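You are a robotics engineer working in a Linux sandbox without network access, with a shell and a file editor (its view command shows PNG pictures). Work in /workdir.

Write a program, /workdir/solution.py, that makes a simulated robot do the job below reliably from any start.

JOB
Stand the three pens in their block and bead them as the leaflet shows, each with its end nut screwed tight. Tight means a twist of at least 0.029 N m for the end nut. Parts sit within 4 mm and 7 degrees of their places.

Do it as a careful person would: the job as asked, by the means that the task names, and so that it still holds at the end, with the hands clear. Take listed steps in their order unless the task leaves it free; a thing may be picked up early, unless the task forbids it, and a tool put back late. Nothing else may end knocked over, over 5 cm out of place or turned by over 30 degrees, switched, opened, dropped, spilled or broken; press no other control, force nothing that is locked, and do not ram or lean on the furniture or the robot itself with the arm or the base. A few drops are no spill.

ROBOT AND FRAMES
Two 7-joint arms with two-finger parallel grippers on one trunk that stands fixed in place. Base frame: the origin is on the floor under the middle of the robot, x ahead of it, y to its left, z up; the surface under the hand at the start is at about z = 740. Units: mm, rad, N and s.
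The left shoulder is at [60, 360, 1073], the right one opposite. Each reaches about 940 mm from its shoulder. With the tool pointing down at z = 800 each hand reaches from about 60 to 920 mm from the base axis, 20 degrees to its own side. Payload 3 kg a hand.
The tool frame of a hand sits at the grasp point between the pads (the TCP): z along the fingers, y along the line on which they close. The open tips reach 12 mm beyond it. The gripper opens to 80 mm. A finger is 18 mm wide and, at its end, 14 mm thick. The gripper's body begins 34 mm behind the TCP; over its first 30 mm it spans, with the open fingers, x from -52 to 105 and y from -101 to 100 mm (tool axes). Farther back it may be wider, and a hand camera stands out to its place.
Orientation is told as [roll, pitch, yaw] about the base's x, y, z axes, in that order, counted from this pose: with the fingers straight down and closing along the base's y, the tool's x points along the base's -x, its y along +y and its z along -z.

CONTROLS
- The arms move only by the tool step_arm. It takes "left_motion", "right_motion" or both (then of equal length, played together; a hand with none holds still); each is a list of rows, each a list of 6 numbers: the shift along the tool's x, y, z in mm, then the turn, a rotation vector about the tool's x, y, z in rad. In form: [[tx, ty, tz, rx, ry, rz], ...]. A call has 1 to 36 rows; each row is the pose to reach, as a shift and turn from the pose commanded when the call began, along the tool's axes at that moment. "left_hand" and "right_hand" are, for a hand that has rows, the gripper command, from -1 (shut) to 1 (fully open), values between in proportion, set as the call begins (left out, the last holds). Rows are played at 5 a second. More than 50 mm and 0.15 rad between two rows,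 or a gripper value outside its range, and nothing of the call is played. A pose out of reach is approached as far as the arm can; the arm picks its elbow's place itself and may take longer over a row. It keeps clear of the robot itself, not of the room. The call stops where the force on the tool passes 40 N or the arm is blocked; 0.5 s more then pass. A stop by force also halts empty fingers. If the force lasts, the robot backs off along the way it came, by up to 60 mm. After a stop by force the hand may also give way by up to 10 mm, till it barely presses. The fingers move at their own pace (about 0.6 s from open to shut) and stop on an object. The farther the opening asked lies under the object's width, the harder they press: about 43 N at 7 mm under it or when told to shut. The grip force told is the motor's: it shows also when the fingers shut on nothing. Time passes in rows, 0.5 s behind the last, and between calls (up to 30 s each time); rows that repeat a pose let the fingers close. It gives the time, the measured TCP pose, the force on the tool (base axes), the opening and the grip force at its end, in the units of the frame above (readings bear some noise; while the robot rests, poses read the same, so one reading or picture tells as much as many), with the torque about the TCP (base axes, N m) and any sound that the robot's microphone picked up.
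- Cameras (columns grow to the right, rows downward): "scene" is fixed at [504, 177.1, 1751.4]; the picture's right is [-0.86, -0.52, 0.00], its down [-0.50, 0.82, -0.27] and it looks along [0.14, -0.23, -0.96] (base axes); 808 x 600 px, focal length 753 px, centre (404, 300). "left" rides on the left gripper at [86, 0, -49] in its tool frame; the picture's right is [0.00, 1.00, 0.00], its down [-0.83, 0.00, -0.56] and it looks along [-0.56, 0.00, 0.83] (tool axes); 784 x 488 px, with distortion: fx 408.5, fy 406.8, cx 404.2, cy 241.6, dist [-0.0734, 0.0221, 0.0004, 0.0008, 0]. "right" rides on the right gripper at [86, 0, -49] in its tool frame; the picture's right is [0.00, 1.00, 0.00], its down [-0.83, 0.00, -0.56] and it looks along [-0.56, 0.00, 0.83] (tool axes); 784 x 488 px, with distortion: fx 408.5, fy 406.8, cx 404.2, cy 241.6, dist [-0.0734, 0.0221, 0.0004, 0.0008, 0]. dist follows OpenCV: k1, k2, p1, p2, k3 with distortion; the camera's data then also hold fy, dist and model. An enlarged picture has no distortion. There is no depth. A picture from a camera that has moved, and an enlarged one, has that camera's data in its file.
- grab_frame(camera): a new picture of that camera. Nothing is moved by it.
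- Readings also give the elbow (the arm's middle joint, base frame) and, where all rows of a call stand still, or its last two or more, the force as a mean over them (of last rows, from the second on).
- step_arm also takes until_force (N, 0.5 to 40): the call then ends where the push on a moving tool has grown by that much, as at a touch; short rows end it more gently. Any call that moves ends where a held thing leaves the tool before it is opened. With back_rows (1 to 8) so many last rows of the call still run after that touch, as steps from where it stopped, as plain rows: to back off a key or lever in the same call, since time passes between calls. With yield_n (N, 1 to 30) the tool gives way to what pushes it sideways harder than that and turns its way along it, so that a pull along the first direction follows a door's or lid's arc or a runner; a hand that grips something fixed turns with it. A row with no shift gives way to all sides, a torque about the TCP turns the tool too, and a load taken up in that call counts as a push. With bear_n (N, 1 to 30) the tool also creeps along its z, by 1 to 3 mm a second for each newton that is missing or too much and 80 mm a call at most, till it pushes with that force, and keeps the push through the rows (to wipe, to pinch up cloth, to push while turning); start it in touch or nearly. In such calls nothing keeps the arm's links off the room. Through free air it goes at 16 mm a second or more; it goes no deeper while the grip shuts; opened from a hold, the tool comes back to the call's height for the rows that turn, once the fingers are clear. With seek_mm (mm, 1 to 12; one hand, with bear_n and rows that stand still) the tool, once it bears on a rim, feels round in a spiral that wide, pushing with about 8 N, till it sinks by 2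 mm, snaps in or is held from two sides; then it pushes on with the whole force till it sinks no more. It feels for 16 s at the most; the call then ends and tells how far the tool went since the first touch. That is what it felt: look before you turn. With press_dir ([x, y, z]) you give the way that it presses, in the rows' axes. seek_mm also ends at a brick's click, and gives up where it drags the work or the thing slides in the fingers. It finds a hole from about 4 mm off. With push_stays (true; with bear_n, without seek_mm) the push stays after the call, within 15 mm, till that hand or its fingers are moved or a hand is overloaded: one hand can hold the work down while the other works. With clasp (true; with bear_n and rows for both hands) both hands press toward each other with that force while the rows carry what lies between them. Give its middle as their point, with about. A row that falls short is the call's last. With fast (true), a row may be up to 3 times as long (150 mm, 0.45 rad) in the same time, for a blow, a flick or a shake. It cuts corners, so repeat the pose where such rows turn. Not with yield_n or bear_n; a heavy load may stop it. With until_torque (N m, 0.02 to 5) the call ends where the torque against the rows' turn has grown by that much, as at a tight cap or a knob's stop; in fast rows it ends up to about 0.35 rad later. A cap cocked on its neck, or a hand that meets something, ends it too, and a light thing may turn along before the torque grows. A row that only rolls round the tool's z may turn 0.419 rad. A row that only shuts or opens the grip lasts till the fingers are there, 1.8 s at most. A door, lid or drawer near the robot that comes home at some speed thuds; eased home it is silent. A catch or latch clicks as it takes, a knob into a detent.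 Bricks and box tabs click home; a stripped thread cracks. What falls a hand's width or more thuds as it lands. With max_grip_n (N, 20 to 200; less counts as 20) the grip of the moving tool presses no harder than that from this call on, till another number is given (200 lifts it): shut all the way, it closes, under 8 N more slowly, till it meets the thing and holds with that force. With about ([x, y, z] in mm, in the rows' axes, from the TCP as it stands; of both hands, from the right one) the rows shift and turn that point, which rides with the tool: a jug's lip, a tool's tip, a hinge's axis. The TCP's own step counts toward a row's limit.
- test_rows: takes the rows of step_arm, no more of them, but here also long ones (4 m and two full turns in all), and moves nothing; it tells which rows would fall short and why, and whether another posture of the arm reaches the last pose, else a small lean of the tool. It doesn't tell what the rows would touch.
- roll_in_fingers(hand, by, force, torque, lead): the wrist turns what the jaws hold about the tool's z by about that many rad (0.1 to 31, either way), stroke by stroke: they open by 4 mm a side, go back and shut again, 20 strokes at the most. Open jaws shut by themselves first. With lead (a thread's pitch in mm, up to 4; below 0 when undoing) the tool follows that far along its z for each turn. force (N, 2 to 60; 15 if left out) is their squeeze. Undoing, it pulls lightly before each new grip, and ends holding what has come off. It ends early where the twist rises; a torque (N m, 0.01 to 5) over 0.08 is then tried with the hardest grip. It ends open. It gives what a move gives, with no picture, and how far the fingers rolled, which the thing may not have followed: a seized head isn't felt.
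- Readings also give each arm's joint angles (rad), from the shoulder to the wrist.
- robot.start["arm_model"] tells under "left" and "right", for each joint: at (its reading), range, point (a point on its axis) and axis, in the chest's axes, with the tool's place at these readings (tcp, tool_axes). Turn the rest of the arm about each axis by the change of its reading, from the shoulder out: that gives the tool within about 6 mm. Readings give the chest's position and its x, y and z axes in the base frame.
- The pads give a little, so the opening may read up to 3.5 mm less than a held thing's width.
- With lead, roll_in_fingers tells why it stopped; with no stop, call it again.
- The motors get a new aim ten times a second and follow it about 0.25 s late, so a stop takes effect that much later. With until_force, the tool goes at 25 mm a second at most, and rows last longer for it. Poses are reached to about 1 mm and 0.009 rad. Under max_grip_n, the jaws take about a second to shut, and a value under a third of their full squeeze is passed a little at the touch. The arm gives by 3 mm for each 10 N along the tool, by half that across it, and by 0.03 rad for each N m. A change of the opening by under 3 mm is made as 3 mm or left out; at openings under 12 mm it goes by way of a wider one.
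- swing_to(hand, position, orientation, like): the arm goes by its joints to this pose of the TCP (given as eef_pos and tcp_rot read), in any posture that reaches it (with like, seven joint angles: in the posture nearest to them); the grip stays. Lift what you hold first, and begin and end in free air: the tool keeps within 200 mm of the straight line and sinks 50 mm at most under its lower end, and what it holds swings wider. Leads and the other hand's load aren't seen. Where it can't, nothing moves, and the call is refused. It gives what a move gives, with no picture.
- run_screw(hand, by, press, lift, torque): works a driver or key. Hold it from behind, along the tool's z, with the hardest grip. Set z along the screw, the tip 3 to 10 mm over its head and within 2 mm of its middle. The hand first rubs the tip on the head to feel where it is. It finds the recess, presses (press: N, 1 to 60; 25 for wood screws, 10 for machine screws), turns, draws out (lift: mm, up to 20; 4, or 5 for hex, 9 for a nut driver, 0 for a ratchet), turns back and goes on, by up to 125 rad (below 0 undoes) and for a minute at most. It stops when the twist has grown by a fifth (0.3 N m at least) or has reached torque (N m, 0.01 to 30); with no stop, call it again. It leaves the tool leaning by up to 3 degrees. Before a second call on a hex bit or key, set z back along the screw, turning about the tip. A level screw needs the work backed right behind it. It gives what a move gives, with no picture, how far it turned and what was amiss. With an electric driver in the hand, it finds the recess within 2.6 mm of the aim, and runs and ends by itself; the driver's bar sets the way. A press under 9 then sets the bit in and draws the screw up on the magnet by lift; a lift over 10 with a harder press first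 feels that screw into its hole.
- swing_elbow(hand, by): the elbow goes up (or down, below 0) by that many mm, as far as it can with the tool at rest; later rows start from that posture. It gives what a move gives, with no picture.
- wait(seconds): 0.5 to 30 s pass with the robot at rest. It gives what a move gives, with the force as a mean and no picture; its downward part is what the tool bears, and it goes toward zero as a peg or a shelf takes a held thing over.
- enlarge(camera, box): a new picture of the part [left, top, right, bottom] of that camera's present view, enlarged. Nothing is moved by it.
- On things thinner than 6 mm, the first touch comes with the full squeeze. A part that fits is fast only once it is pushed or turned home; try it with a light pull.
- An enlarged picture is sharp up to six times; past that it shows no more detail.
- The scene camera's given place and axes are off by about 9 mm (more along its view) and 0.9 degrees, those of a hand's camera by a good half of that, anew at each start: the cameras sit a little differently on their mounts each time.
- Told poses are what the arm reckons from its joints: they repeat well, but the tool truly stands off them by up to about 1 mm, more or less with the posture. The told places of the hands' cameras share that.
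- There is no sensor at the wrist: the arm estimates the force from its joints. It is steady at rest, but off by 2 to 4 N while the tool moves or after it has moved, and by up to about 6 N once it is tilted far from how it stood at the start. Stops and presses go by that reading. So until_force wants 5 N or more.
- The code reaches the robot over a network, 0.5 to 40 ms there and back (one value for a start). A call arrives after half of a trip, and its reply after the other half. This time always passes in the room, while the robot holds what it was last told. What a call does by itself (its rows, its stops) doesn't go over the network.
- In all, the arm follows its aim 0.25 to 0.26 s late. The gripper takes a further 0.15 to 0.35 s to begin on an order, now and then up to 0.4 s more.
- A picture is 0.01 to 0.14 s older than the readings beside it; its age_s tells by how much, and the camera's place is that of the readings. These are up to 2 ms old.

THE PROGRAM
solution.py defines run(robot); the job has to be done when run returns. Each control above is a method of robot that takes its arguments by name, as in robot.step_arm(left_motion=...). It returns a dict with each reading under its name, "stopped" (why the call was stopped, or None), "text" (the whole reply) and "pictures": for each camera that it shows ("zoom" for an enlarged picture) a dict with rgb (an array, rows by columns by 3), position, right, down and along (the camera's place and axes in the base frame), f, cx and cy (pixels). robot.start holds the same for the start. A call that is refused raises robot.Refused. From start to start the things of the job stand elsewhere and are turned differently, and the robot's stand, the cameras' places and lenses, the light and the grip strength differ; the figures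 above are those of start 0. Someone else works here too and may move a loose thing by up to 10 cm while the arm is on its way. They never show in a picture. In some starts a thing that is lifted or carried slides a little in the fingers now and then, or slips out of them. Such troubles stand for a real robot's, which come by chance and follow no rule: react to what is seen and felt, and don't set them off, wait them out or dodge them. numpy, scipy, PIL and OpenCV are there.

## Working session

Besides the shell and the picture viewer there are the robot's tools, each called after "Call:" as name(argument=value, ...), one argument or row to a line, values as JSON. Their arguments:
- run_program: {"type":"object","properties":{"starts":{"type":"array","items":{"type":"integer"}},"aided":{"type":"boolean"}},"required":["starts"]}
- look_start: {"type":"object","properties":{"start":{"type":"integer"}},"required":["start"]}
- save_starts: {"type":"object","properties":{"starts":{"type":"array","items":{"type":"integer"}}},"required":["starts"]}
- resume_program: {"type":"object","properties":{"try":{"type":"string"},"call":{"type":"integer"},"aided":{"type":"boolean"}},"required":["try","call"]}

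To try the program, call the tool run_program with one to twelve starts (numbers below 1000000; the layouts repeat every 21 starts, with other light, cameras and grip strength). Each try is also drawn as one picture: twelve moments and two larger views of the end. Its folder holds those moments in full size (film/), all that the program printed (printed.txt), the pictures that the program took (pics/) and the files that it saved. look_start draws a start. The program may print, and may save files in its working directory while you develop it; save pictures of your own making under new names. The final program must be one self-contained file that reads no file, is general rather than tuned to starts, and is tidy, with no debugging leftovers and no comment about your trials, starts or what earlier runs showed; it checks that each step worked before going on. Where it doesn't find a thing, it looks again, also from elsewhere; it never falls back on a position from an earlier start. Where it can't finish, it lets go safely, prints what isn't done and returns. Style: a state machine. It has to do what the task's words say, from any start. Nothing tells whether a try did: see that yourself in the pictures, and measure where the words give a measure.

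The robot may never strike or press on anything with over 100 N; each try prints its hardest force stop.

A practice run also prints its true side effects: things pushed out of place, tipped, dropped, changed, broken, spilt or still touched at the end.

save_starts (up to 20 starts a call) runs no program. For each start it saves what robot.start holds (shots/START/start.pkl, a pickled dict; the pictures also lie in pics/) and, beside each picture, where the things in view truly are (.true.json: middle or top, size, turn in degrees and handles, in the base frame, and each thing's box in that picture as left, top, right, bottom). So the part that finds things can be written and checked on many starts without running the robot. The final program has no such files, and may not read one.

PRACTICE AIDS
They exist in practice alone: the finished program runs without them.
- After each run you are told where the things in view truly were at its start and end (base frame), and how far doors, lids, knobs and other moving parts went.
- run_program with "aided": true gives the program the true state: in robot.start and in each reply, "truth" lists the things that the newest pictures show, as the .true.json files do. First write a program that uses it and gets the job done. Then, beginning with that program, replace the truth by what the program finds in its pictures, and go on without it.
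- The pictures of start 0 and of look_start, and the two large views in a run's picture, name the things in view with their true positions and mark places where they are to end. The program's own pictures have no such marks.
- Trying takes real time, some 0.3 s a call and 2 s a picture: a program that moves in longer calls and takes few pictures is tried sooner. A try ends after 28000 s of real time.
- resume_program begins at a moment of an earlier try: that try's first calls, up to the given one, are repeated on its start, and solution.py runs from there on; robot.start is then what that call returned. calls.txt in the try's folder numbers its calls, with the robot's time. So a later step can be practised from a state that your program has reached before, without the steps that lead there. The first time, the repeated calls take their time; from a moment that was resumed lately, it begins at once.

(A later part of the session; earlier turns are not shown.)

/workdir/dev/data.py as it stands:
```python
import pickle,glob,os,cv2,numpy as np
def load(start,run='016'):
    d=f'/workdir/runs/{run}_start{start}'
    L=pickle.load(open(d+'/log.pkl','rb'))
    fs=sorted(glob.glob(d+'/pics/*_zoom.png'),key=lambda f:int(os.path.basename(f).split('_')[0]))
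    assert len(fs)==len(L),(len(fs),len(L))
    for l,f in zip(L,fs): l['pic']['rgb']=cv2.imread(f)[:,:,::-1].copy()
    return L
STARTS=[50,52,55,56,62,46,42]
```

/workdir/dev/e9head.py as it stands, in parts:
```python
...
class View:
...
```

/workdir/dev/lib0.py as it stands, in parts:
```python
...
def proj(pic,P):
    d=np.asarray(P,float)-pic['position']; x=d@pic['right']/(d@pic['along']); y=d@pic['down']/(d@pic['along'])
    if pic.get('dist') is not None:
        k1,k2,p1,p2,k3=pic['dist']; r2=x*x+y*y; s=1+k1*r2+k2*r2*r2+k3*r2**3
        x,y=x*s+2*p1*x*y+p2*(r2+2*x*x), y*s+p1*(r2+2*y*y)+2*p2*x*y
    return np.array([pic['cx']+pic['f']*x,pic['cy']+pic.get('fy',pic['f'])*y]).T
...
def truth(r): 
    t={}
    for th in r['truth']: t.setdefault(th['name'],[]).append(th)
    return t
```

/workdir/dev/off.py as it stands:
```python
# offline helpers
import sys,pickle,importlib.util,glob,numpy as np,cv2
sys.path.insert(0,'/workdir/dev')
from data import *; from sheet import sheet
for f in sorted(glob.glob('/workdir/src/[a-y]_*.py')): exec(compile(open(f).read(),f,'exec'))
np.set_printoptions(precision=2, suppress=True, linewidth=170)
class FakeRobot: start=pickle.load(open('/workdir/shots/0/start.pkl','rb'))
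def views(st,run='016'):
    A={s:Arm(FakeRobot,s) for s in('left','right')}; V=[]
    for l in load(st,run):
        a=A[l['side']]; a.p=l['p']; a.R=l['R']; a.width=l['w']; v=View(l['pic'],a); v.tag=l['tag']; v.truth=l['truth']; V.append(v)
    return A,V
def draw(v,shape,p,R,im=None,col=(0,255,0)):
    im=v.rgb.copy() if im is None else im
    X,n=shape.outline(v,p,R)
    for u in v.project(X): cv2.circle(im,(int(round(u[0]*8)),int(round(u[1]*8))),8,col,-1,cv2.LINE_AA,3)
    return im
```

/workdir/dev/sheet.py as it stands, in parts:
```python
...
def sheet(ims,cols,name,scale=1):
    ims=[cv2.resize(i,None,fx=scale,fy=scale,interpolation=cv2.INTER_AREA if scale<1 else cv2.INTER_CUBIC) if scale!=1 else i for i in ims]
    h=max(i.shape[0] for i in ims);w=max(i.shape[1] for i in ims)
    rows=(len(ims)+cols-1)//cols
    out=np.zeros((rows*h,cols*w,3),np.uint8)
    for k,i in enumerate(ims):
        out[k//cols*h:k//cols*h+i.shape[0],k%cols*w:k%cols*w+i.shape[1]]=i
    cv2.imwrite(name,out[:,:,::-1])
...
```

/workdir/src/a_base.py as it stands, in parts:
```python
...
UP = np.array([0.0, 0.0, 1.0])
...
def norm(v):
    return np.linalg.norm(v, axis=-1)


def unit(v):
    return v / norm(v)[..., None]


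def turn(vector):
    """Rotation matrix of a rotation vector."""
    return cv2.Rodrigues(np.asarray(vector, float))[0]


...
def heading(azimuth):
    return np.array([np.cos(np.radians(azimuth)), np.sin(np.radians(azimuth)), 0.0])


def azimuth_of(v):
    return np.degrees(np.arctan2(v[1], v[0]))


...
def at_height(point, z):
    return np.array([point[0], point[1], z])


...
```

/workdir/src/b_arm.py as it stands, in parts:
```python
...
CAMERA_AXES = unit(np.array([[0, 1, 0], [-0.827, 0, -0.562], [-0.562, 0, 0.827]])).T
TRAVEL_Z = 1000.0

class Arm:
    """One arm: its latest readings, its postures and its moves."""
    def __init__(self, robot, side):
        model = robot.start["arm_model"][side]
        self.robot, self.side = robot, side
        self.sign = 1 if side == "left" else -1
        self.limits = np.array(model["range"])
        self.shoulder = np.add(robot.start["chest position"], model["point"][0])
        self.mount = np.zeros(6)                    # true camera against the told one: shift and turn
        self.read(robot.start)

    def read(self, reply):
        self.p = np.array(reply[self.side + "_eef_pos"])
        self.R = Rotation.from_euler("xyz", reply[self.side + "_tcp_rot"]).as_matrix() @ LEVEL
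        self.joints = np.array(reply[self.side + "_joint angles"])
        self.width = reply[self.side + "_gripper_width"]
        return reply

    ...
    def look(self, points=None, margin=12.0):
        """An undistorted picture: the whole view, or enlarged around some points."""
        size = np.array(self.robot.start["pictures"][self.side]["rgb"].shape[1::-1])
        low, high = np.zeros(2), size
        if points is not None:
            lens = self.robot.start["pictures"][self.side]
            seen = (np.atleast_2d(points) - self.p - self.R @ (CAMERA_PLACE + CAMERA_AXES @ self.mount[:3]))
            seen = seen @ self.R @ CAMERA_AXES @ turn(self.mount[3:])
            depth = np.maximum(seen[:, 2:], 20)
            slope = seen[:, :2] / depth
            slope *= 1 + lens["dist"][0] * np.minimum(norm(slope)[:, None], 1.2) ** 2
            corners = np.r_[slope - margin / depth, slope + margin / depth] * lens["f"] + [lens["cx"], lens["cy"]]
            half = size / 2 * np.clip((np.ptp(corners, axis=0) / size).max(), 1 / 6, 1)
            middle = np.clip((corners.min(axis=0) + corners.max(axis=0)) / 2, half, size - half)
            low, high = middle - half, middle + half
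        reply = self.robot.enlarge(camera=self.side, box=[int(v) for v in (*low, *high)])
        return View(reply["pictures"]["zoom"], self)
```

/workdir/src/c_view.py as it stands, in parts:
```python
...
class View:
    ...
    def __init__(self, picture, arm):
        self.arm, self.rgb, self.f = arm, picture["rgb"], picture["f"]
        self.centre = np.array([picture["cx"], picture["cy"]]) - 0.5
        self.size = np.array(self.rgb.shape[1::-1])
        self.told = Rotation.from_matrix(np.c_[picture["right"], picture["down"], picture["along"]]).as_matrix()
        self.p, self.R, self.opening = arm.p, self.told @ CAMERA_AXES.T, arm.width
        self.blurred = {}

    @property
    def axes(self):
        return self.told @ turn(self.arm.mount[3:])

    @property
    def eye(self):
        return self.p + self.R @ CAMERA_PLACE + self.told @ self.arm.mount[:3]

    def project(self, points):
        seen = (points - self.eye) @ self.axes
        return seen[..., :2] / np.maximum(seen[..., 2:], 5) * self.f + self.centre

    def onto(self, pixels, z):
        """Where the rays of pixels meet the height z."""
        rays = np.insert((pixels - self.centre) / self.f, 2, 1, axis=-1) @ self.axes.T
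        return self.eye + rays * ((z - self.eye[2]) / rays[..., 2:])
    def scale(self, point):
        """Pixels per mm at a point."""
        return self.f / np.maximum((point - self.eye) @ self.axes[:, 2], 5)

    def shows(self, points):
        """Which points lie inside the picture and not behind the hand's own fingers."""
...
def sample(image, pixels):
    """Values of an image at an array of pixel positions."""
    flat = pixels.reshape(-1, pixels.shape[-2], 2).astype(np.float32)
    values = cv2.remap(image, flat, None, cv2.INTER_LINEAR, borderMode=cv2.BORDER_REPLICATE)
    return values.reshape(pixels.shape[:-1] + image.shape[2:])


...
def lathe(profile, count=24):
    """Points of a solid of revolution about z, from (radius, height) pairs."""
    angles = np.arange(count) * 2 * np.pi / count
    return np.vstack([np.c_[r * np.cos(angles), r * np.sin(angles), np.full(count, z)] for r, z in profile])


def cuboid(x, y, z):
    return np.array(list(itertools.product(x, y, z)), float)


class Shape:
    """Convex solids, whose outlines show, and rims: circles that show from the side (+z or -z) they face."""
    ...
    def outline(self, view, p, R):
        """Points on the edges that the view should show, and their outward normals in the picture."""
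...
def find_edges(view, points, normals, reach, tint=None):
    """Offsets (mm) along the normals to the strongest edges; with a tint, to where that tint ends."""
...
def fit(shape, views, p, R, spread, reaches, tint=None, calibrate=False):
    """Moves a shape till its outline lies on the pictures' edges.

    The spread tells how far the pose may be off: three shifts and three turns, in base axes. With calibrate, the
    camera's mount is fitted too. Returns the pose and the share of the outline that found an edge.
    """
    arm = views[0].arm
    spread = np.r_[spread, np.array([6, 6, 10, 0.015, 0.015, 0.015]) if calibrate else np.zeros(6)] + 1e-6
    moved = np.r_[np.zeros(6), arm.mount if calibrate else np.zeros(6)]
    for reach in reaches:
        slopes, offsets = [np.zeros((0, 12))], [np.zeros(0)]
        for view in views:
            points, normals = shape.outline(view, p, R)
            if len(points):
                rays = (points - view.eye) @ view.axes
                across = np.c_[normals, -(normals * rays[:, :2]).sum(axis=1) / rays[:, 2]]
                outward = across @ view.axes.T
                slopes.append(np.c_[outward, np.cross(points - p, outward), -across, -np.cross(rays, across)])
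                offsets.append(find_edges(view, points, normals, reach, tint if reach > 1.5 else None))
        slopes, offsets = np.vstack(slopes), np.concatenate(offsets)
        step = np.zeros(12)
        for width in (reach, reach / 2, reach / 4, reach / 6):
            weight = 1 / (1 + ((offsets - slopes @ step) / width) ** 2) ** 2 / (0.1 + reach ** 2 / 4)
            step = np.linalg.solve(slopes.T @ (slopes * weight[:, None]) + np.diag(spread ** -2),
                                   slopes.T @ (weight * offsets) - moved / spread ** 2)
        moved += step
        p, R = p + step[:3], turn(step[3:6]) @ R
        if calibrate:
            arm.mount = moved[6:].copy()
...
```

```bash
cd /workdir; cat > /tmp/t2.py <<'E'
import sys; sys.path.insert(0,'/workdir/dev')
from off import *
def block(L=105,W=32,c=0.0,cb=0.0,r=5.95,H=46):
    pts=np.vstack([cuboid((-L,L),(-W,W),(cb,H-c)),cuboid((-L,L),(-W+c,W-c),(H,)),cuboid((-L,L),(-W+cb,W-cb),(0,))])
    return Shape([pts],[(lathe([(r,H)])+[x,0,0],1) for x in(-70,0,70)],3.0)
D=[]
for st,run in [(s,'016') for s in STARTS]+[(55,'017')]:
    A,V=views(st,run); b=V[-1].truth['pen block']
    for side in A:
        W=[v for v in V if v.arm.side==side and v.tag=='calblock']
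        if len(W)>=7:
            p,R,q=fit(block(),W,at_height(b['centre'],740.),turn(UP*np.radians(b['yaw'])),[10,10,3,0,0,.1],(16,12,8,5,3,2,1.4,1,1),np.array([1,0,-1.]),True); D.append([W,p,R])
def stats(B):
    rows=[];zs=[];qs=[]
    for d in D:
        W,p,R=d; p,R,q=fit(B,W,p,R,[10,10,3,0,0,.1],(1.2,1,1),None,True); d[1:]=p,R; zs.append(p[2]); qs.append(q)
        for v in W:
            X,n=B.outline(v,p,R); off=find_edges(v,X,n,1.2); L=(X-p)@R
            hole=(np.abs(L[:,1])<7)&(np.abs(L[:,0])<80); end=np.abs(L[:,0])>104
            kind=np.where(hole,0,np.where(end,np.where(L[:,2]>44,1,np.where(L[:,2]<2,2,3)),np.where(L[:,2]>40,4,5)))
            rows.append(np.c_[kind,off])
    rows=np.vstack(rows)
    print({n:float(np.median(rows[rows[:,0]==k,1]).round(2)) for k,n in enumerate(['hole','endtop','endbot','endvert','longtop','longbot'])},'z',np.mean(zs).round(2),np.std(zs).round(2),'q',np.mean(qs).round(3),'mad',np.median(np.abs(rows[:,1])).round(3),'mz',np.mean([d[0][0].arm.mount[2] for d in D]).round(2))
for kw in ({},dict(c=.5,cb=.5),dict(c=.5,cb=1,r=5.8),dict(c=.5,cb=1,r=5.8,L=104.8,W=31.9),dict(c=.8,cb=1.2,r=5.7,L=104.6,W=31.8)):
    print(kw,end=' '); stats(block(**kw))
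E
python3 /tmp/t2.py
```

```text
{} {'hole': -0.12, 'endtop': 0.1, 'endbot': -0.23, 'endvert': 0.03, 'longtop': -0.06, 'longbot': -0.51} z 740.39 0.85 q 0.743 mad 0.191 mz -1.62
{'c': 0.5, 'cb': 0.5} {'hole': -0.13, 'endtop': 0.04, 'endbot': -0.19, 'endvert': 0.07, 'longtop': 0.01, 'longbot': -0.35} z 740.69 0.77 q 0.782 mad 0.18 mz -1.76
{'c': 0.5, 'cb': 1, 'r': 5.8} {'hole': -0.02, 'endtop': 0.04, 'endbot': -0.22, 'endvert': 0.08, 'longtop': 0.0, 'longbot': -0.25} z 740.66 0.78 q 0.815 mad 0.17 mz -1.7
{'c': 0.5, 'cb': 1, 'r': 5.8, 'L': 104.8, 'W': 31.9} {'hole': -0.03, 'endtop': 0.02, 'endbot': -0.18, 'endvert': 0.1, 'longtop': 0.02, 'longbot': -0.24} z 740.67 0.77 q 0.823 mad 0.17 mz -1.24
{'c': 0.8, 'cb': 1.2, 'r': 5.7, 'L': 104.6, 'W': 31.8} {'hole': 0.03, 'endtop': -0.04, 'endbot': -0.14, 'endvert': 0.12, 'longtop': 0.07, 'longbot': -0.15} z 740.83 0.73 q 0.822 mad 0.171 mz -0.77
```

```bash
cd /workdir; python3 - <<'E'
s=open('/tmp/t2.py').read()
s=s[:s.index('for kw in')]+'''
for k in (1.006,1,0.994,0.988):
    for d in D:
        for v in d[0]:
            if not hasattr(v,'f0'): v.f0=v.f
            v.f=v.f0*k
    print(k,end=' '); B=block(c=.5,cb=1,r=5.8); stats(B); print('   ',end=' '); stats(B)
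'''
open('/tmp/t3.py','w').write(s)
E
python3 /tmp/t3.py
```

```text
1.006 {'hole': -0.03, 'endtop': 0.03, 'endbot': -0.21, 'endvert': 0.03, 'longtop': 0.0, 'longbot': -0.28} z 740.64 0.76 q 0.795 mad 0.179 mz -3.05
    {'hole': -0.04, 'endtop': 0.04, 'endbot': -0.22, 'endvert': 0.05, 'longtop': 0.01, 'longbot': -0.27} z 740.62 0.77 q 0.795 mad 0.179 mz -3.08
1 {'hole': -0.02, 'endtop': 0.05, 'endbot': -0.21, 'endvert': 0.08, 'longtop': 0.01, 'longbot': -0.25} z 740.67 0.82 q 0.817 mad 0.172 mz -1.74
    {'hole': -0.02, 'endtop': 0.02, 'endbot': -0.23, 'endvert': 0.06, 'longtop': 0.0, 'longbot': -0.26} z 740.65 0.78 q 0.816 mad 0.172 mz -1.67
0.994 {'hole': -0.02, 'endtop': 0.04, 'endbot': -0.16, 'endvert': 0.09, 'longtop': 0.01, 'longbot': -0.23} z 740.68 0.8 q 0.827 mad 0.165 mz -0.34
    {'hole': -0.02, 'endtop': 0.03, 'endbot': -0.17, 'endvert': 0.09, 'longtop': 0.01, 'longbot': -0.23} z 740.68 0.78 q 0.833 mad 0.164 mz -0.29
0.988 {'hole': -0.03, 'endtop': 0.04, 'endbot': -0.12, 'endvert': 0.12, 'longtop': 0.0, 'longbot': -0.2} z 740.7 0.8 q 0.84 mad 0.16 mz 1.07
    {'hole': -0.02, 'endtop': 0.03, 'endbot': -0.13, 'endvert': 0.11, 'longtop': 0.0, 'longbot': -0.21} z 740.69 0.78 q 0.84 mad 0.162 mz 1.11
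```

```bash
cd /workdir; python3 - <<'E'
s=open('/tmp/t2.py').read()
s=s[:s.index('def stats')]+'''
B=block(c=.5,cb=1,r=5.8)
for W,p,R in D:
    arm=W[0].arm; k=np.zeros(4)
    for v in W: v.f0=v.f; v.c0=v.centre.copy()
    p,R,q=fit(B,W,p,R,[10,10,3,0,0,.1],(1.2,1,1),None,True)
    Js=[];os_=[]
    for v in W:
        X,n=B.outline(v,p,R); off=find_edges(v,X,n,1.2); rays=(X-v.eye)@v.axes
        ac=np.c_[n,-(n*rays[:,:2]).sum(1)/rays[:,2]]; out=ac@v.axes.T; L=(X-p)@R
        r2=(rays[:,:2]**2).sum(1)/rays[:,2]**2
        Js.append(np.c_[out,np.cross(X-p,out)[:,2],-ac,-np.cross(rays,ac),L[:,2]<2,n*rays[:,:2],(n*rays[:,:2]).sum(1)*r2]); os_.append(off)
    J=np.vstack(Js); o=np.concatenate(os_); res=[]
    for cols in (list(range(11)),list(range(13)),list(range(14))):
        x=np.zeros(len(cols)); A_=J[:,cols]
        for it in range(15):
            w=1/(1+((o-A_@x)/0.25)**2); x=np.linalg.solve(A_.T@(A_*w[:,None]),A_.T@(w*o))
        res.append(x)
    print(arm.side[0],len(W),'z',(p[2]+res[0][2]).round(2),'bot',res[0][10].round(2),'| fx,fy',res[1][11:]*100,'dmz',res[1][6].round(1),'z',(p[2]+res[1][2]).round(2),'| +k1',res[2][11:]*100)
'''
open('/tmp/t3.py','w').write(s)
E
python3 /tmp/t3.py
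```

```text
l 8 z 740.72 bot -0.41 | fx,fy [-0.76 -0.84] dmz 1.9 z 740.79 | +k1 [-0.79 -0.88 -0.58]
r 7 z 740.56 bot -0.48 | fx,fy [-0.7  -0.79] dmz 1.9 z 740.63 | +k1 [-0.71 -0.8  -0.4 ]
l 8 z 739.94 bot -0.32 | fx,fy [-0.39 -0.57] dmz 1.5 z 739.99 | +k1 [-0.42 -0.6  -1.44]
r 7 z 740.39 bot -0.45 | fx,fy [-0.29 -0.39] dmz 1.1 z 740.42 | +k1 [-0.34 -0.46 -1.72]
l 7 z 740.2 bot -0.34 | fx,fy [-0.31 -0.37] dmz 1.3 z 740.24 | +k1 [-0.3  -0.35  0.45]
r 7 z 740.25 bot -0.52 | fx,fy [-0.58 -0.43] dmz 2.1 z 740.21 | +k1 [-0.64 -0.5  -1.73]
l 8 z 740.26 bot -0.44 | fx,fy [-0.54 -0.55] dmz 1.7 z 740.27 | +k1 [-0.58 -0.58 -2.03]
r 7 z 739.86 bot -0.35 | fx,fy [-0.71 -0.79] dmz 2.0 z 739.94 | +k1 [-0.71 -0.8  -0.19]
l 8 z 740.09 bot -0.26 | fx,fy [-0.71 -0.65] dmz 1.9 z 740.13 | +k1 [-0.7  -0.64  0.17]
l 7 z 740.17 bot -0.46 | fx,fy [-0.57 -0.74] dmz 1.5 z 740.33 | +k1 [-0.6  -0.76 -0.45]
r 7 z 742.16 bot -0.6 | fx,fy [-0.3 -0.3] dmz 1.8 z 742.21 | +k1 [-0.3  -0.31 -1.74]
r 10 z 741.27 bot -0.44 | fx,fy [-0.24 -0.42] dmz 0.9 z 741.38 | +k1 [-0.43 -0.6  -1.09]
```

```bash
cd /workdir; python3 - <<'E'
s=open('/tmp/t2.py').read()
s=s[:s.index('D=[]')]+'''
def sym(h): return h+[(r,-z) for r,z in h if z]
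def mk(k): return Shape([lathe(np.array(sym([(11,0),(10.8,2.1),(10.15,4.2),(9.1,6.15),(6,9),(3.3,10)]))*k,48)],step=0.5)
B=block(c=.5,cb=1,r=5.8); B.solids[0][:,2]=np.maximum(B.solids[0][:,2],0.4)
for kf in (1,0.9945):
  E=[];M={}
  for st in STARTS:
    A,V=views(st); b=V[-1].truth['pen block']
    for v in V: v.f*=kf
    for side in A:
        W=[v for v in V if v.arm.side==side and v.tag=='calblock']
        if len(W)<3: continue
        p,R,q=fit(B,W,at_height(b['centre'],740.),turn(UP*np.radians(b['yaw'])),[10,10,1.5,0,0,.1],(16,12,8,5,3,2,1.4,1,1),np.array([1,0,-1.]),True); M[st,side]=A[side].mount
        for tag in sorted(set(v.tag for v in V if v.arm.side==side and 'round' in v.tag)):
            U=[v for v in V if v.tag==tag]; t=U[0].truth[tag]; c=np.array(t['centre'],float)
            if t['tilt']>2 or st==42: continue
            p2,_,q=fit(mk(.985),U,c,np.eye(3),[2,2,3,0,0,0],(1.5,.8,.5,.4))
            S=mk(.985); ps=[fit(S,[v],p2,np.eye(3),[3,3,5,0,0,0],(.8,.5,.4))[0] for v in U]
            off=np.median(np.concatenate([find_edges(v,*S.outline(v,p2,np.eye(3)),.6) for v in U]))
            E.append(np.r_[p2-c,p[2]-740,((ps[1]-ps[0])@U[0].axes)[0],off])
  E=np.array(E); print(kf,'bead err xyz, block z, dx, radial',E.mean(0),E.std(0))
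pickle.dump(M,open('/workdir/dev/mounts.pkl','wb'))
'''
open('/tmp/t3.py','w').write(s)
E
python3 /tmp/t3.py
```

```text
1 bead err xyz, block z, dx, radial [-0.38 -0.03  1.09  0.39  0.09 -0.02] [0.55 0.49 0.55 0.3  0.29 0.04]
0.9945 bead err xyz, block z, dx, radial [-0.13 -0.02  0.66  0.37  0.1  -0.02] [0.46 0.43 0.54 0.27 0.29 0.04]
```

```bash
cd /workdir; python3 - <<'E'
import re
s=open('src/c_view.py').read()
s=s.replace('self.arm, self.rgb, self.f = arm, picture["rgb"], picture["f"]','self.arm, self.rgb, self.told_f = arm, picture["rgb"], picture["f"]')
s=s.replace('''    @property
    def axes(self):
        return self.told @ turn(self.arm.mount[3:])
''','''    @property
    def f(self):
        return self.told_f * (1 + self.arm.mount[6])

    @property
    def axes(self):
        return self.told @ turn(self.arm.mount[3:6])
''')
s=s.replace('np.array([6, 6, 10, 0.015, 0.015, 0.015]) if calibrate else np.zeros(6)]','MOUNT_SPREAD * calibrate]').replace('arm.mount if calibrate else np.zeros(6)]','arm.mount * calibrate]')
s=s.replace('np.zeros((0, 12))','np.zeros((0, 13))').replace('step = np.zeros(12)','step = np.zeros(13)')
s=s.replace('''                across = np.c_[normals, -(normals * rays[:, :2]).sum(axis=1) / rays[:, 2]]''','''                radial = (normals * rays[:, :2]).sum(axis=1)
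                across = np.c_[normals, -radial / rays[:, 2]]''').replace('-np.cross(rays, across)])','-np.cross(rays, across), radial])')
open('src/c_view.py','w').write(s)
s=open('src/b_arm.py').read()
s=s.replace('np.zeros(6)                    # true camera against the told one: shift and turn','np.zeros(7)                    # true camera against the told one: shift, turn and focal length').replace('turn(self.mount[3:])','turn(self.mount[3:6])')
s=s.replace('TRAVEL_Z = 1000.0','MOUNT_SPREAD = np.array([6, 6, 10, 0.015, 0.015, 0.015, 0.005])\nTRAVEL_Z = 1000.0')
open('src/b_arm.py','w').write(s)
s=open('/tmp/t3.py').read().replace('for kf in (1,0.9945):','for kf in (1,):').replace('    for v in V: v.f*=kf\n','')
open('/tmp/t3.py','w').write(s)
E
python3 /tmp/t3.py; sed -i 's/^    A,V=views(st)$/    A,V=views(st)\n    if st==42: continue/' /tmp/t.py; python3 /tmp/t.py | grep err
cat > /tmp/t4.py <<'E'
import sys; sys.path.insert(0,'/workdir/dev')
from off import *
M=pickle.load(open('/workdir/dev/mounts.pkl','rb'))
ims=[]
for st in (55,56):
    A,V=views(st); A['right'].mount=M[st,'right']
    T=V[-1].truth; nuts=[t for k,t in T.items() if k.startswith('nut') and t['tilt']<2]; c=(np.array(nuts[0]['centre'])+nuts[1]['centre'])/2; R=turn(UP*np.radians(nuts[0]['yaw']))
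    v=[v for v in V if v.tag=='calboard'][1]
    g=np.stack(np.meshgrid(np.arange(-120,120,1/3),np.arange(-100,100,1/3),[748.]),-1)[:,:,0]@R.T+[c[0],c[1],0]
    im=sample(v.rgb,v.project(g))
    for x in range(-120,120,10): cv2.line(im,(3*(x+120),0),(3*(x+120),10 if x%50 else 25),(255,0,0))
    for x in range(-100,100,10): cv2.line(im,(0,3*(x+100)),(10 if x%50 else 25,3*(x+100)),(255,0,0))
    ims.append(im)
sheet(ims,2,'/workdir/view/a.png')
E
python3 /tmp/t4.py
```

```text
1 bead err xyz, block z, dx, radial [-0.03 -0.01  0.5   0.33  0.1  -0.02] [0.45 0.41 0.54 0.29 0.29 0.04]
round 20 [(10.76, 0.0), (10.53, 2.23), (9.9, 4.24), (8.93, 6.07), (5.9, 9.0), (3.3, 10.0)] err [-0.09 -0.02  0.63  0.72] [0.45 0.41 0.55 0.15]
diamond 15 [(11.18, 1.44), (4.44, 10.0)] err [-0.32 -0.15  0.47  0.63] [0.35 0.44 0.51 0.14]
barrel 11 [(8.64, 0.0), (8.2, 7.69), (6.53, 10.0)] err [-0.11 -0.19  0.69  0.77] [0.43 0.4  0.56 0.09]
nut 15 [(4.07, -8.0), (6.44, -7.54), (6.45, 1.35), (5.24, 5.59), (2.65, 7.39), (-0.09, 8.0)] err [ 0.07 -0.1   1.17  0.63] [0.63 0.58 0.74 0.13]
```

View /workdir/view/a.png

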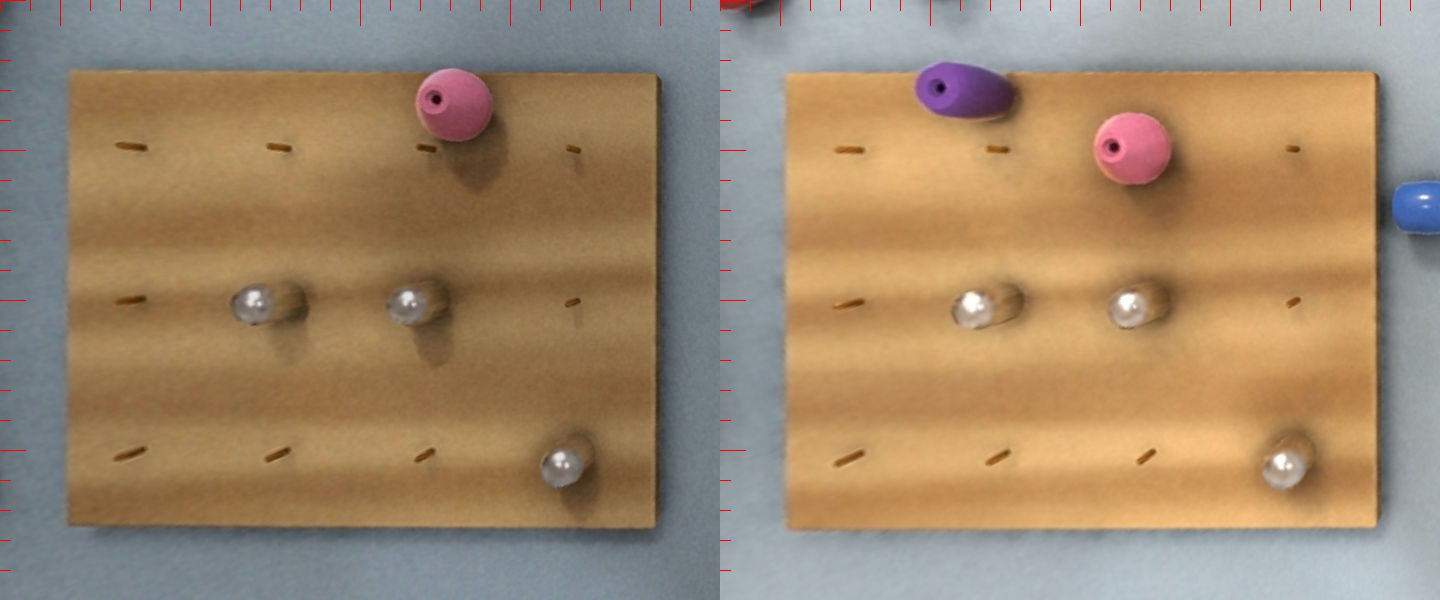

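```bash
cd /workdir; cat > /tmp/t4.py <<'E'
import sys; sys.path.insert(0,'/workdir/dev')
from off import *
M=pickle.load(open('/workdir/dev/mounts.pkl','rb'))
def sym(h): return h+[(r,-z) for r,z in h if z]
RB=Shape([lathe(sym([(10.8,0),(10.56,2.2),(9.9,4.25),(8.9,6.1),(7.5,7.7),(5.7,9),(3.3,10)]),48)],step=0.5)
for L,W_,c in ((98,76,0.5),(97.8,75.8,0.5),(98,76,1)):
  B=Shape([np.vstack([cuboid((-L,L),(-W_,W_),(c+.3,8-c)),cuboid((-L+c,L-c),(-W_+c,W_-c),(0.3,8))])],step=3.0); E=[];Z=[];rows=[]
  for st in STARTS:
    A,V=views(st); T=V[-1].truth; W=[v for v in V if v.tag=='calboard']; a=A['right']
    nuts=[t for k,t in T.items() if k.startswith('nut') and t['tilt']<2]; cc=(np.array(nuts[0]['centre'])+nuts[-1 if len(nuts)<2 else 1]['centre'])/2; R=turn(UP*np.radians(nuts[0]['yaw']))
    if st==46: cc=np.array([730,-145,0])
    p,R,q=fit(B,W,at_height(cc,740.),R,[10,10,1.5,0,0,.1],(16,12,8,5,3,2,1.4,1,1),np.array([1,0,-1.]),True)
    if c==0.5 and L==98: print(st,len(W),p,q.round(2),(a.mount-M.get((st,'right'),0))*[1,1,1,1000,1000,1000,1000]); M[st,'board']=a.mount
    for v in W:
        X,n=B.outline(v,p,R); off=find_edges(v,X,n,1.2); Lc=(X-p)@R; rows.append(np.c_[(np.abs(Lc[:,0])>96)+2*(Lc[:,2]<4),off])
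    for tag in sorted(set(v.tag for v in V if v.arm.side=='right' and 'round' in v.tag)):
        U=[v for v in V if v.tag==tag]; t=U[0].truth[tag]; c0=np.array(t['centre'],float)
        if t['tilt']>2: continue
        p2,_,q=fit(RB,U,c0,np.eye(3),[2,2,3,0,0,0],(1.5,.8,.5,.4)); E.append(np.r_[p2-c0,p2[2]-c0[2]-p[2]+740])
  E=np.array(E); rows=np.vstack(rows); print(L,W_,c,E.mean(0),E.std(0),[np.median(rows[rows[:,0]==k,1]).round(2) for k in range(4)])
for st in STARTS: M[st,'right']=M[st,'board']
pickle.dump(M,open('/workdir/dev/mounts2.pkl','wb'))
E
python3 /tmp/t4.py
cat > /tmp/t5.py <<'E'
import sys; sys.path.insert(0,'/workdir/dev')
from off import *
import json,collections
C=collections.defaultdict(list); TB=[]
def add(rgb,proj,truth,shows):
    g=np.stack(np.meshgrid(np.arange(590,880,6.),np.arange(-440,460,6.),[740.]),-1).reshape(-1,3); ok=shows(g)
    if ok.sum()<500: return
    px=sample(rgb.astype(np.float32),proj(g[ok])[None])[0]; b=px[px[:,2]>px[:,0]*0.9]; tab=np.median(b,0); TB.append(tab)
    n=np.clip(rgb/tab*[115,135,155],0,400).astype(np.float32); hsv=cv2.cvtColor(cv2.GaussianBlur(n,(0,0),0.7),cv2.COLOR_RGB2HSV)
    for t in truth:
        c=np.array(t['centre'],float); k=t['name']
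        if k.endswith('pen'): P=c+np.outer(np.linspace(-52,0,12),heading(t['yaw']+90))
        elif k=='pen block': P=at_height(c,786)+np.outer(np.linspace(-95,95,12),heading(t['yaw']))+20*heading(t['yaw']+90)
        elif 'nut' in k: P=c+lathe([(3,3)],8)
        elif 'bead' in k and 'board' not in k: P=c+lathe([(6,0)],12)
        else: continue
        if shows(P).all(): C[k].append(np.median(np.c_[(sample(hsv,proj(P)[None])[0]+[30,0,0])%[360,9,999]],0)-[30,0,0])
        if 'nut' in k and t['centre'][2]==756:
            P=at_height(c,748)+lathe([(16,0)],12)
            if shows(P).all(): C['wood'].append(np.median(sample(hsv,proj(P)[None])[0],0))
for st in STARTS:
    A,V=views(st)
    for v in V:
        if v.tag=='survey': add(v.rgb,v.project,V[-1].truth.values(),v.shows)
for s in range(40):
    st=pickle.load(open(f'/workdir/shots/{s}/start.pkl','rb'))
    for side in('left','right'):
        class Rb: start=st
        a=Arm(Rb,side); pic=dict(st['pictures'][side]); K=np.array([[pic['f'],0,pic['cx']],[0,pic['fy'],pic['cy']],[0,0,1]]); pic['rgb']=cv2.undistort(pic['rgb'],K,np.array(pic['dist']))
        v=View(pic,a); T=json.load(open(glob.glob(f'/workdir/shots/{s}/pics/*{side}.true.json')[0])); T=T if isinstance(T,list) else T['things']
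        # remove the mount error with the true boxes
        add(v.rgb,v.project,T,v.shows)
TB=np.array(TB); print('table',np.percentile(TB,[0,10,50,90,100],axis=0).T,np.percentile(TB[:,0]/TB[:,2],[0,10,50,90,100]))
for k,v in C.items():
    v=np.array(v); q=np.percentile(v,[8,25,50,75,92],axis=0).T; print(f'{k:20s}',len(v),'H',q[0].round(0),'S',q[1],'V',q[2].round(0))
E
python3 /tmp/t5.py
```

```text
50 7 [729.8  -95.18 739.91] 0.93 [ 0.74  0.09 -1.2  -0.02 -2.86  1.25  6.9 ]
52 7 [ 741.2  -112.04  739.99] 0.86 [-0.85  0.67 -1.53  1.44  2.92 -5.96  4.24]
55 7 [ 794.79 -282.12  739.87] 0.89 [ 1.1  -0.32 -0.35 -1.4  -4.45 -0.03  2.09]
56 7 [ 808.07 -167.2   739.96] 0.9 [ 0.12  0.44 -0.17  2.45 -0.39  1.55  2.22]
62 7 [ 729.89 -195.49  739.43] 0.91 [-0.42 -0.41 -0.87 -0.91  1.67 -3.03  5.6 ]
46 7 [ 742.43 -145.28  740.41] 0.64 [ 1.22 -3.89 -4.29 10.23 -1.15 -1.01 -0.4 ]
42 7 [ 789.28 -249.93  739.7 ] 0.88 [ 0.13 -1.68  2.85 -1.33  0.1  -8.11  0.4 ]
98 76 0.5 [-0.33  0.08  0.6   0.77] [0.45 0.49 0.65 0.51] [np.float64(-0.02), np.float64(0.03), np.float64(-0.05), np.float64(-0.06)]
97.8 75.8 0.5 [-0.06  0.15  0.17  0.31] [0.37 0.49 0.74 0.53] [np.float64(-0.0), np.float64(0.01), np.float64(-0.03), np.float64(-0.1)]
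98 76 1 [-0.13  0.12  0.27  0.35] [0.43 0.48 0.81 0.52] [np.float64(-0.03), np.float64(0.01), np.float64(0.05), np.float64(-0.14)]
table [[103.22 123.83 140.   168.67 189.75]
 [116.22 137.46 154.87 178.58 206.59]
 [125.88 138.95 161.97 188.9  223.39]] [0.78 0.81 0.87 0.94 1.02]
pen block            72 H [24. 24. 25. 25. 26.] S [0.34 0.36 0.38 0.4  0.41] V [73. 81. 87. 94. 98.]
pink pen             64 H [-29. -28. -25. -19. 179.] S [0.36 0.4  0.41 0.43 0.44] V [106. 137. 154. 173. 186.]
red diamond bead     107 H [ -2.  -1.   1.  66. 200.] S [0.29 0.5  0.63 0.67 0.69] V [ 99. 112. 126. 136. 147.]
yellow round bead    101 H [50. 51. 52. 55. 64.] S [0.38 0.56 0.64 0.7  0.74] V [121. 138. 156. 167. 179.]
teal pen             67 H [152. 179. 181. 182. 182.] S [0.36 0.6  0.68 0.7  0.71] V [ 88. 102. 115. 130. 134.]
white diamond bead   113 H [172. 205. 208. 209. 211.] S [0.05 0.07 0.09 0.12 0.22] V [124. 146. 162. 173. 184.]
green round bead     96 H [128. 131. 134. 138. 155.] S [0.34 0.41 0.46 0.5  0.52] V [ 81.  97. 110. 117. 131.]
black pen            61 H [ 21.  29.  49. 256. 291.] S [0.03 0.04 0.09 0.25 0.4 ] V [31. 34. 38. 41. 72.]
purple barrel bead   106 H [222. 249. 257. 261. 263.] S [0.29 0.4  0.48 0.53 0.55] V [ 88. 104. 113. 133. 148.]
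pink diamond bead    78 H [-25. -19.  46. 323. 327.] S [0.35 0.38 0.4  0.42 0.43] V [126. 146. 156. 168. 175.]
end nut              263 H [ 34.  35.  37. 143. 217.] S [0.05 0.09 0.19 0.35 0.41] V [104. 114. 123. 131. 142.]
wood                 195 H [35. 36. 37. 37. 38.] S [0.37 0.39 0.4  0.41 0.43] V [123. 129. 136. 144. 150.]
white round bead     66 H [205. 207. 209. 210. 211.] S [0.06 0.08 0.09 0.11 0.17] V [147. 162. 178. 190. 202.]
blue barrel bead     71 H [217. 219. 220. 221. 221.] S [0.39 0.55 0.66 0.7  0.72] V [ 97. 108. 130. 143. 154.]
orange round bead    73 H [24. 25. 26. 26. 31.] S [0.39 0.55 0.66 0.72 0.75] V [120. 131. 148. 157. 170.]
```

```bash
cd /workdir; cat > src/d_shapes.py <<'E'

def edge_field(view, blur):
    """Per pixel, the doubled angle of the edge there as a vector of length 0 (no edge) to 1."""
    image = view.image(blur)
    dx, dy = cv2.Sobel(image, cv2.CV_32F, 1, 0), cv2.Sobel(image, cv2.CV_32F, 0, 1)
    xx, yy, xy = (cv2.transform(a * b, np.ones((1, 3))) for a, b in ((dx, dx), (dy, dy), (dx, dy)))
    return np.dstack([xx - yy, 2 * xy]) / (xx + yy + 6 * np.median((xx + yy)[::4, ::4]) + 0.5 / blur ** 2)[..., None]


def match(shape, views, p, turns, span, step):
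    """Tries each orientation at all shifts within a span. Returns the best place and orientation, and its score."""
    shifts = np.array(list(itertools.product(np.arange(-span, span + step / 2, step), repeat=2)))
    scores, spots = np.zeros(len(turns)), np.zeros((len(turns), len(views), 2))
    for j, view in enumerate(views):
        field, moves = edge_field(view, view.scale(p) * step / 2), shifts * view.scale(p)
        for i, R in enumerate(turns):
            points, normals = shape.outline(view, p, R)
            if len(points):
                doubled = np.c_[normals[:, 0] ** 2 - normals[:, 1] ** 2, 2 * normals[:, 0] * normals[:, 1]]
                total = np.einsum("snk,nk->s", sample(field, view.project(points) + moves[:, None]), doubled)
                scores[i] += (total.max() - 0.3 * len(points)) * shape.step / len(views)
                spots[i, j] = shifts[total.argmax()]
    best = scores.argmax()
    across = np.vstack([view.axes.T[:2] - np.outer((view.project(p) - view.centre) / view.f, view.axes[:, 2])
                        for view in views])
    shift = np.linalg.solve(across.T @ across + np.diag([1e-4, 1e-4, 1e-3]), across.T @ spots[best].ravel())
    return p + shift, turns[best], scores[best]


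def pointing(axis):
    """An orientation whose z is the given axis."""
    pivot = np.cross(UP, axis)
    return turn(unit(pivot + [1e-9, 0, 0]) * np.arctan2(norm(pivot), axis[2]))


def bead_shape(half_profile):
    rims = [(lathe([(r, side * z)]), side) for r, z in ((2.8, 10), (1.7, 8.9)) for side in (1, -1)]
    return Shape([lathe([(r, side * z) for r, z in half_profile for side in (1, -1)])], rims, 0.8)


def slab_shape(x, y, z, rims=()):
    """A wooden slab with eased edges, standing on its origin."""
    return Shape([np.vstack([cuboid((-x, x), (-y, y), (0.9, z - 0.5)),
                             cuboid((-x, x), (0.6 - y, y - 0.6), (0.4, z))])], rims, 3.0)


HOLE_PITCH, BLOCK_SIZE, BOARD_SIZE = 70.0, np.array([210.0, 64.0, 46.0]), np.array([195.6, 151.6, 8.0])
PEGS, PEG_TOP = cuboid((-72, -24, 24, 72), (-50, 0, 50), (0,)), 17.5
PEN_LENGTH, BARREL_END, PEN_SEAT, BEAD_HEIGHT = 148.0, 82.0, 8.0, 20.0
ROD = lathe([(1.2, BARREL_END), (1.2, PEN_LENGTH - 0.8), (0.6, PEN_LENGTH)], 12)
SHAPES = {
    "block": slab_shape(105, 32, 46, [(lathe([(5.8, 46)]) + [k * HOLE_PITCH, 0, 0], 1) for k in (-1, 0, 1)]),
    "board": slab_shape(*BOARD_SIZE / [2, 2, 1]),
    "round": bead_shape([(10.8, 0), (10.56, 2.2), (9.9, 4.25), (8.9, 6.1), (7.5, 7.7), (5.7, 9), (3.3, 10)]),
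    "diamond": bead_shape([(11.2, 1.4), (4.5, 10)]),
    "barrel": bead_shape([(8.7, 0), (8.2, 7.7), (6.5, 10)]),
    "nut": Shape([lathe([(5.8, -8), (6.5, -7.3), (6.5, 1.4), (5.3, 5.5), (2.8, 7.4), (0.3, 8)])],
                 [(lathe([(2.8, -8)]), -1)], 0.6),
    "pen": Shape([lathe([(0.8, 0), (5.5, 16), (5.5, BARREL_END)]), ROD], step=1.5),
}


def resting_turns(kind):
    """The orientations other than upright in which a bead or nut can lie."""
    if kind == "nut":
        return [pointing(heading(a)) for a in range(0, 360, 10)]
    index = np.arange(8, 330)
    heights = 1 - index / 330
    return [pointing(heading(137.508 * i) * np.sqrt(1 - z * z) + z * UP) for i, z in zip(index, heights)]


def recognise(kind, views, p):
    """The pose of a bead or nut near a place, and how well it fits."""
    shape, turns = SHAPES[kind], resting_turns(kind)
    p, _, _ = match(shape, views, p, [np.eye(3)] + turns[::1 if kind == "nut" else 9], 9, 1.0)
    p, R, score = match(shape, views, p, [np.eye(3)] + turns, 1.8, 0.45)
    upright = R[2, 2] > 0.99
    swivel = [0, 0, 0] if upright else [0, 0, 0.2] if kind == "nut" else [0.1, 0.1, 0.1]
    p, R, _ = fit(shape, views, p, R, [2, 2, 3] + swivel, (1.0, 0.7, 0.5))
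    return p, R, match(shape, views, p, [R], 0.3, 0.3)[2]

E
cat > /tmp/t6.py <<'E'
import sys; sys.path.insert(0,'/workdir/dev')
from off import *
import time
M=pickle.load(open('/workdir/dev/mounts2.pkl','rb')); rng=np.random.default_rng(0); ims=[]; tt=[]
for st in STARTS:
    A,V=views(st)
    for s in A: A[s].mount=M[st,s]
    if st==46: A['right'].mount=np.array([1.22,-3.89,-4.29,.010,-.001,-.001,0])
    for tag in sorted(set(v.tag for v in V)):
        k='nut' if 'nut' in tag else tag.split()[1] if 'bead' in tag else None
        if not k: continue
        W=[v for v in V if v.tag==tag]; t=W[0].truth[tag]; c=np.array(t['centre'],float); g=at_height(c+rng.normal(0,2,3),752)
        t0=time.time(); p,R,sc=recognise(k,W,g); tt.append(time.time()-t0); tilt=np.degrees(np.arccos(abs(R[2,2]))); tr=min(t['tilt'],180-t['tilt'])
        extra=''
        if 'white' in tag: extra='other %.0f'%recognise('round' if k=='diamond' else 'diamond',W,g)[2]
        if tr>2 or abs(tilt-tr)>3 or norm(p-c)>2 or extra or k=='nut' or sc<25: print(st,tag[:12],p-c,'tilt %.0f/%.0f az %.0f sc %.0f'%(tilt,tr,azimuth_of(R[:,2]),sc),extra)
        if tr>2 or abs(tilt-tr)>3: ims.append(draw(W[0],SHAPES[k],p,R)[64:424,212:572])
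print(np.mean(tt)); sheet(ims,6,'/workdir/view/a.png',0.7)
E
python3 /tmp/t6.py
```

```text
50 nut0 [-0.3  -0.08  1.34] tilt 0/0 az 120 sc 24 
50 nut1 [-0.43 -0.15  1.19] tilt 0/0 az -63 sc 25 
50 nut2 [0.48 0.01 0.81] tilt 90/90 az 64 sc 26 
50 white diamon [-0.43 -0.26  1.05] tilt 0/0 az 158 sc 55 other 25
50 white round  [-0.44 -0.39  0.89] tilt 0/0 az 82 sc 57 other 27
52 nut0 [-0.42 -0.16  1.18] tilt 0/0 az -9 sc 24 
52 nut1 [ 0.26 -0.19  1.2 ] tilt 0/0 az 10 sc 22 
52 nut2 [ 0.17  0.08 -0.41] tilt 90/90 az 176 sc 23 
52 white diamon [-0.39  0.22  0.63] tilt 0/0 az -160 sc 57 other 19
52 white round  [-0.16 -0.18  1.49] tilt 34/40 az 2 sc 43 other 17
55 green round  [0.5  0.15 0.69] tilt 74/73 az 103 sc 35 
55 nut0 [-0.66  0.08  0.92] tilt 0/0 az -84 sc 22 
55 nut1 [ 0.04 -0.03  0.52] tilt 0/0 az -96 sc 23 
55 nut2 [ 0.32 -0.11  1.  ] tilt 0/0 az -8 sc 28 
55 white diamon [-0.02 -0.01 -0.09] tilt 0/0 az 38 sc 51 other 13
55 white round  [-0.15 -0.03  0.24] tilt 0/0 az 115 sc 49 other 18
56 blue barrel  [-0.47 -0.01  0.95] tilt 86/86 az -83 sc 43 
56 nut0 [-0.01 -0.04  1.36] tilt 0/0 az 20 sc 25 
56 nut1 [-0.14 -0.48  0.99] tilt 0/0 az 28 sc 23 
56 nut2 [0.89 0.34 2.03] tilt 0/0 az 53 sc 23 
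56 white diamon [-0.55 -0.1   0.8 ] tilt 0/0 az -171 sc 53 other 15
56 white round  [-0.64  0.13  1.21] tilt 0/0 az 23 sc 57 other 26
62 nut0 [-0.42 -0.5   0.63] tilt 0/0 az -127 sc 26 
62 nut1 [-0.13 -0.44  0.15] tilt 0/0 az 1 sc 25 
62 nut2 [-0.68 -0.73  1.02] tilt 0/0 az -51 sc 30 
62 pink diamond [-0.5  -0.35  0.63] tilt 52/52 az -163 sc 64 
62 white diamon [-0.11 -0.59  0.04] tilt 0/0 az -150 sc 54 other 20
62 white round  [-1.01 -0.04  0.67] tilt 0/0 az 19 sc 58 other 27
46 blue barrel  [-1.18 -0.67  1.55] tilt 0/0 az -38 sc 51 
46 nut0 [-0.99 -0.58  1.34] tilt 0/0 az -36 sc 25 
46 nut1 [-0.52 -0.66  1.4 ] tilt 90/90 az 75 sc 26 
46 nut2 [-1.74 -0.53  2.21] tilt 90/90 az 107 sc 25 
46 white diamon [-0.48  0.44  1.03] tilt 0/0 az 153 sc 56 other 21
46 white round  [-1.21 -0.68  1.68] tilt 0/0 az -39 sc 56 other 18
42 nut0 [0.03 0.53 1.46] tilt 0/0 az 114 sc 24 
42 nut1 [-0.19  0.08  1.44] tilt 0/0 az -2 sc 26 
42 nut2 [0.15 1.05 1.84] tilt 90/90 az -94 sc 24 
42 pink diamond [-0.9  -0.08  1.94] tilt 0/0 az 25 sc 55 
42 white diamon [-0.54  0.32  1.33] tilt 0/0 az 173 sc 56 other 20
42 white round  [-0.23  1.12  0.77] tilt 0/0 az 21 sc 57 other 27
1.1426682727677482
```

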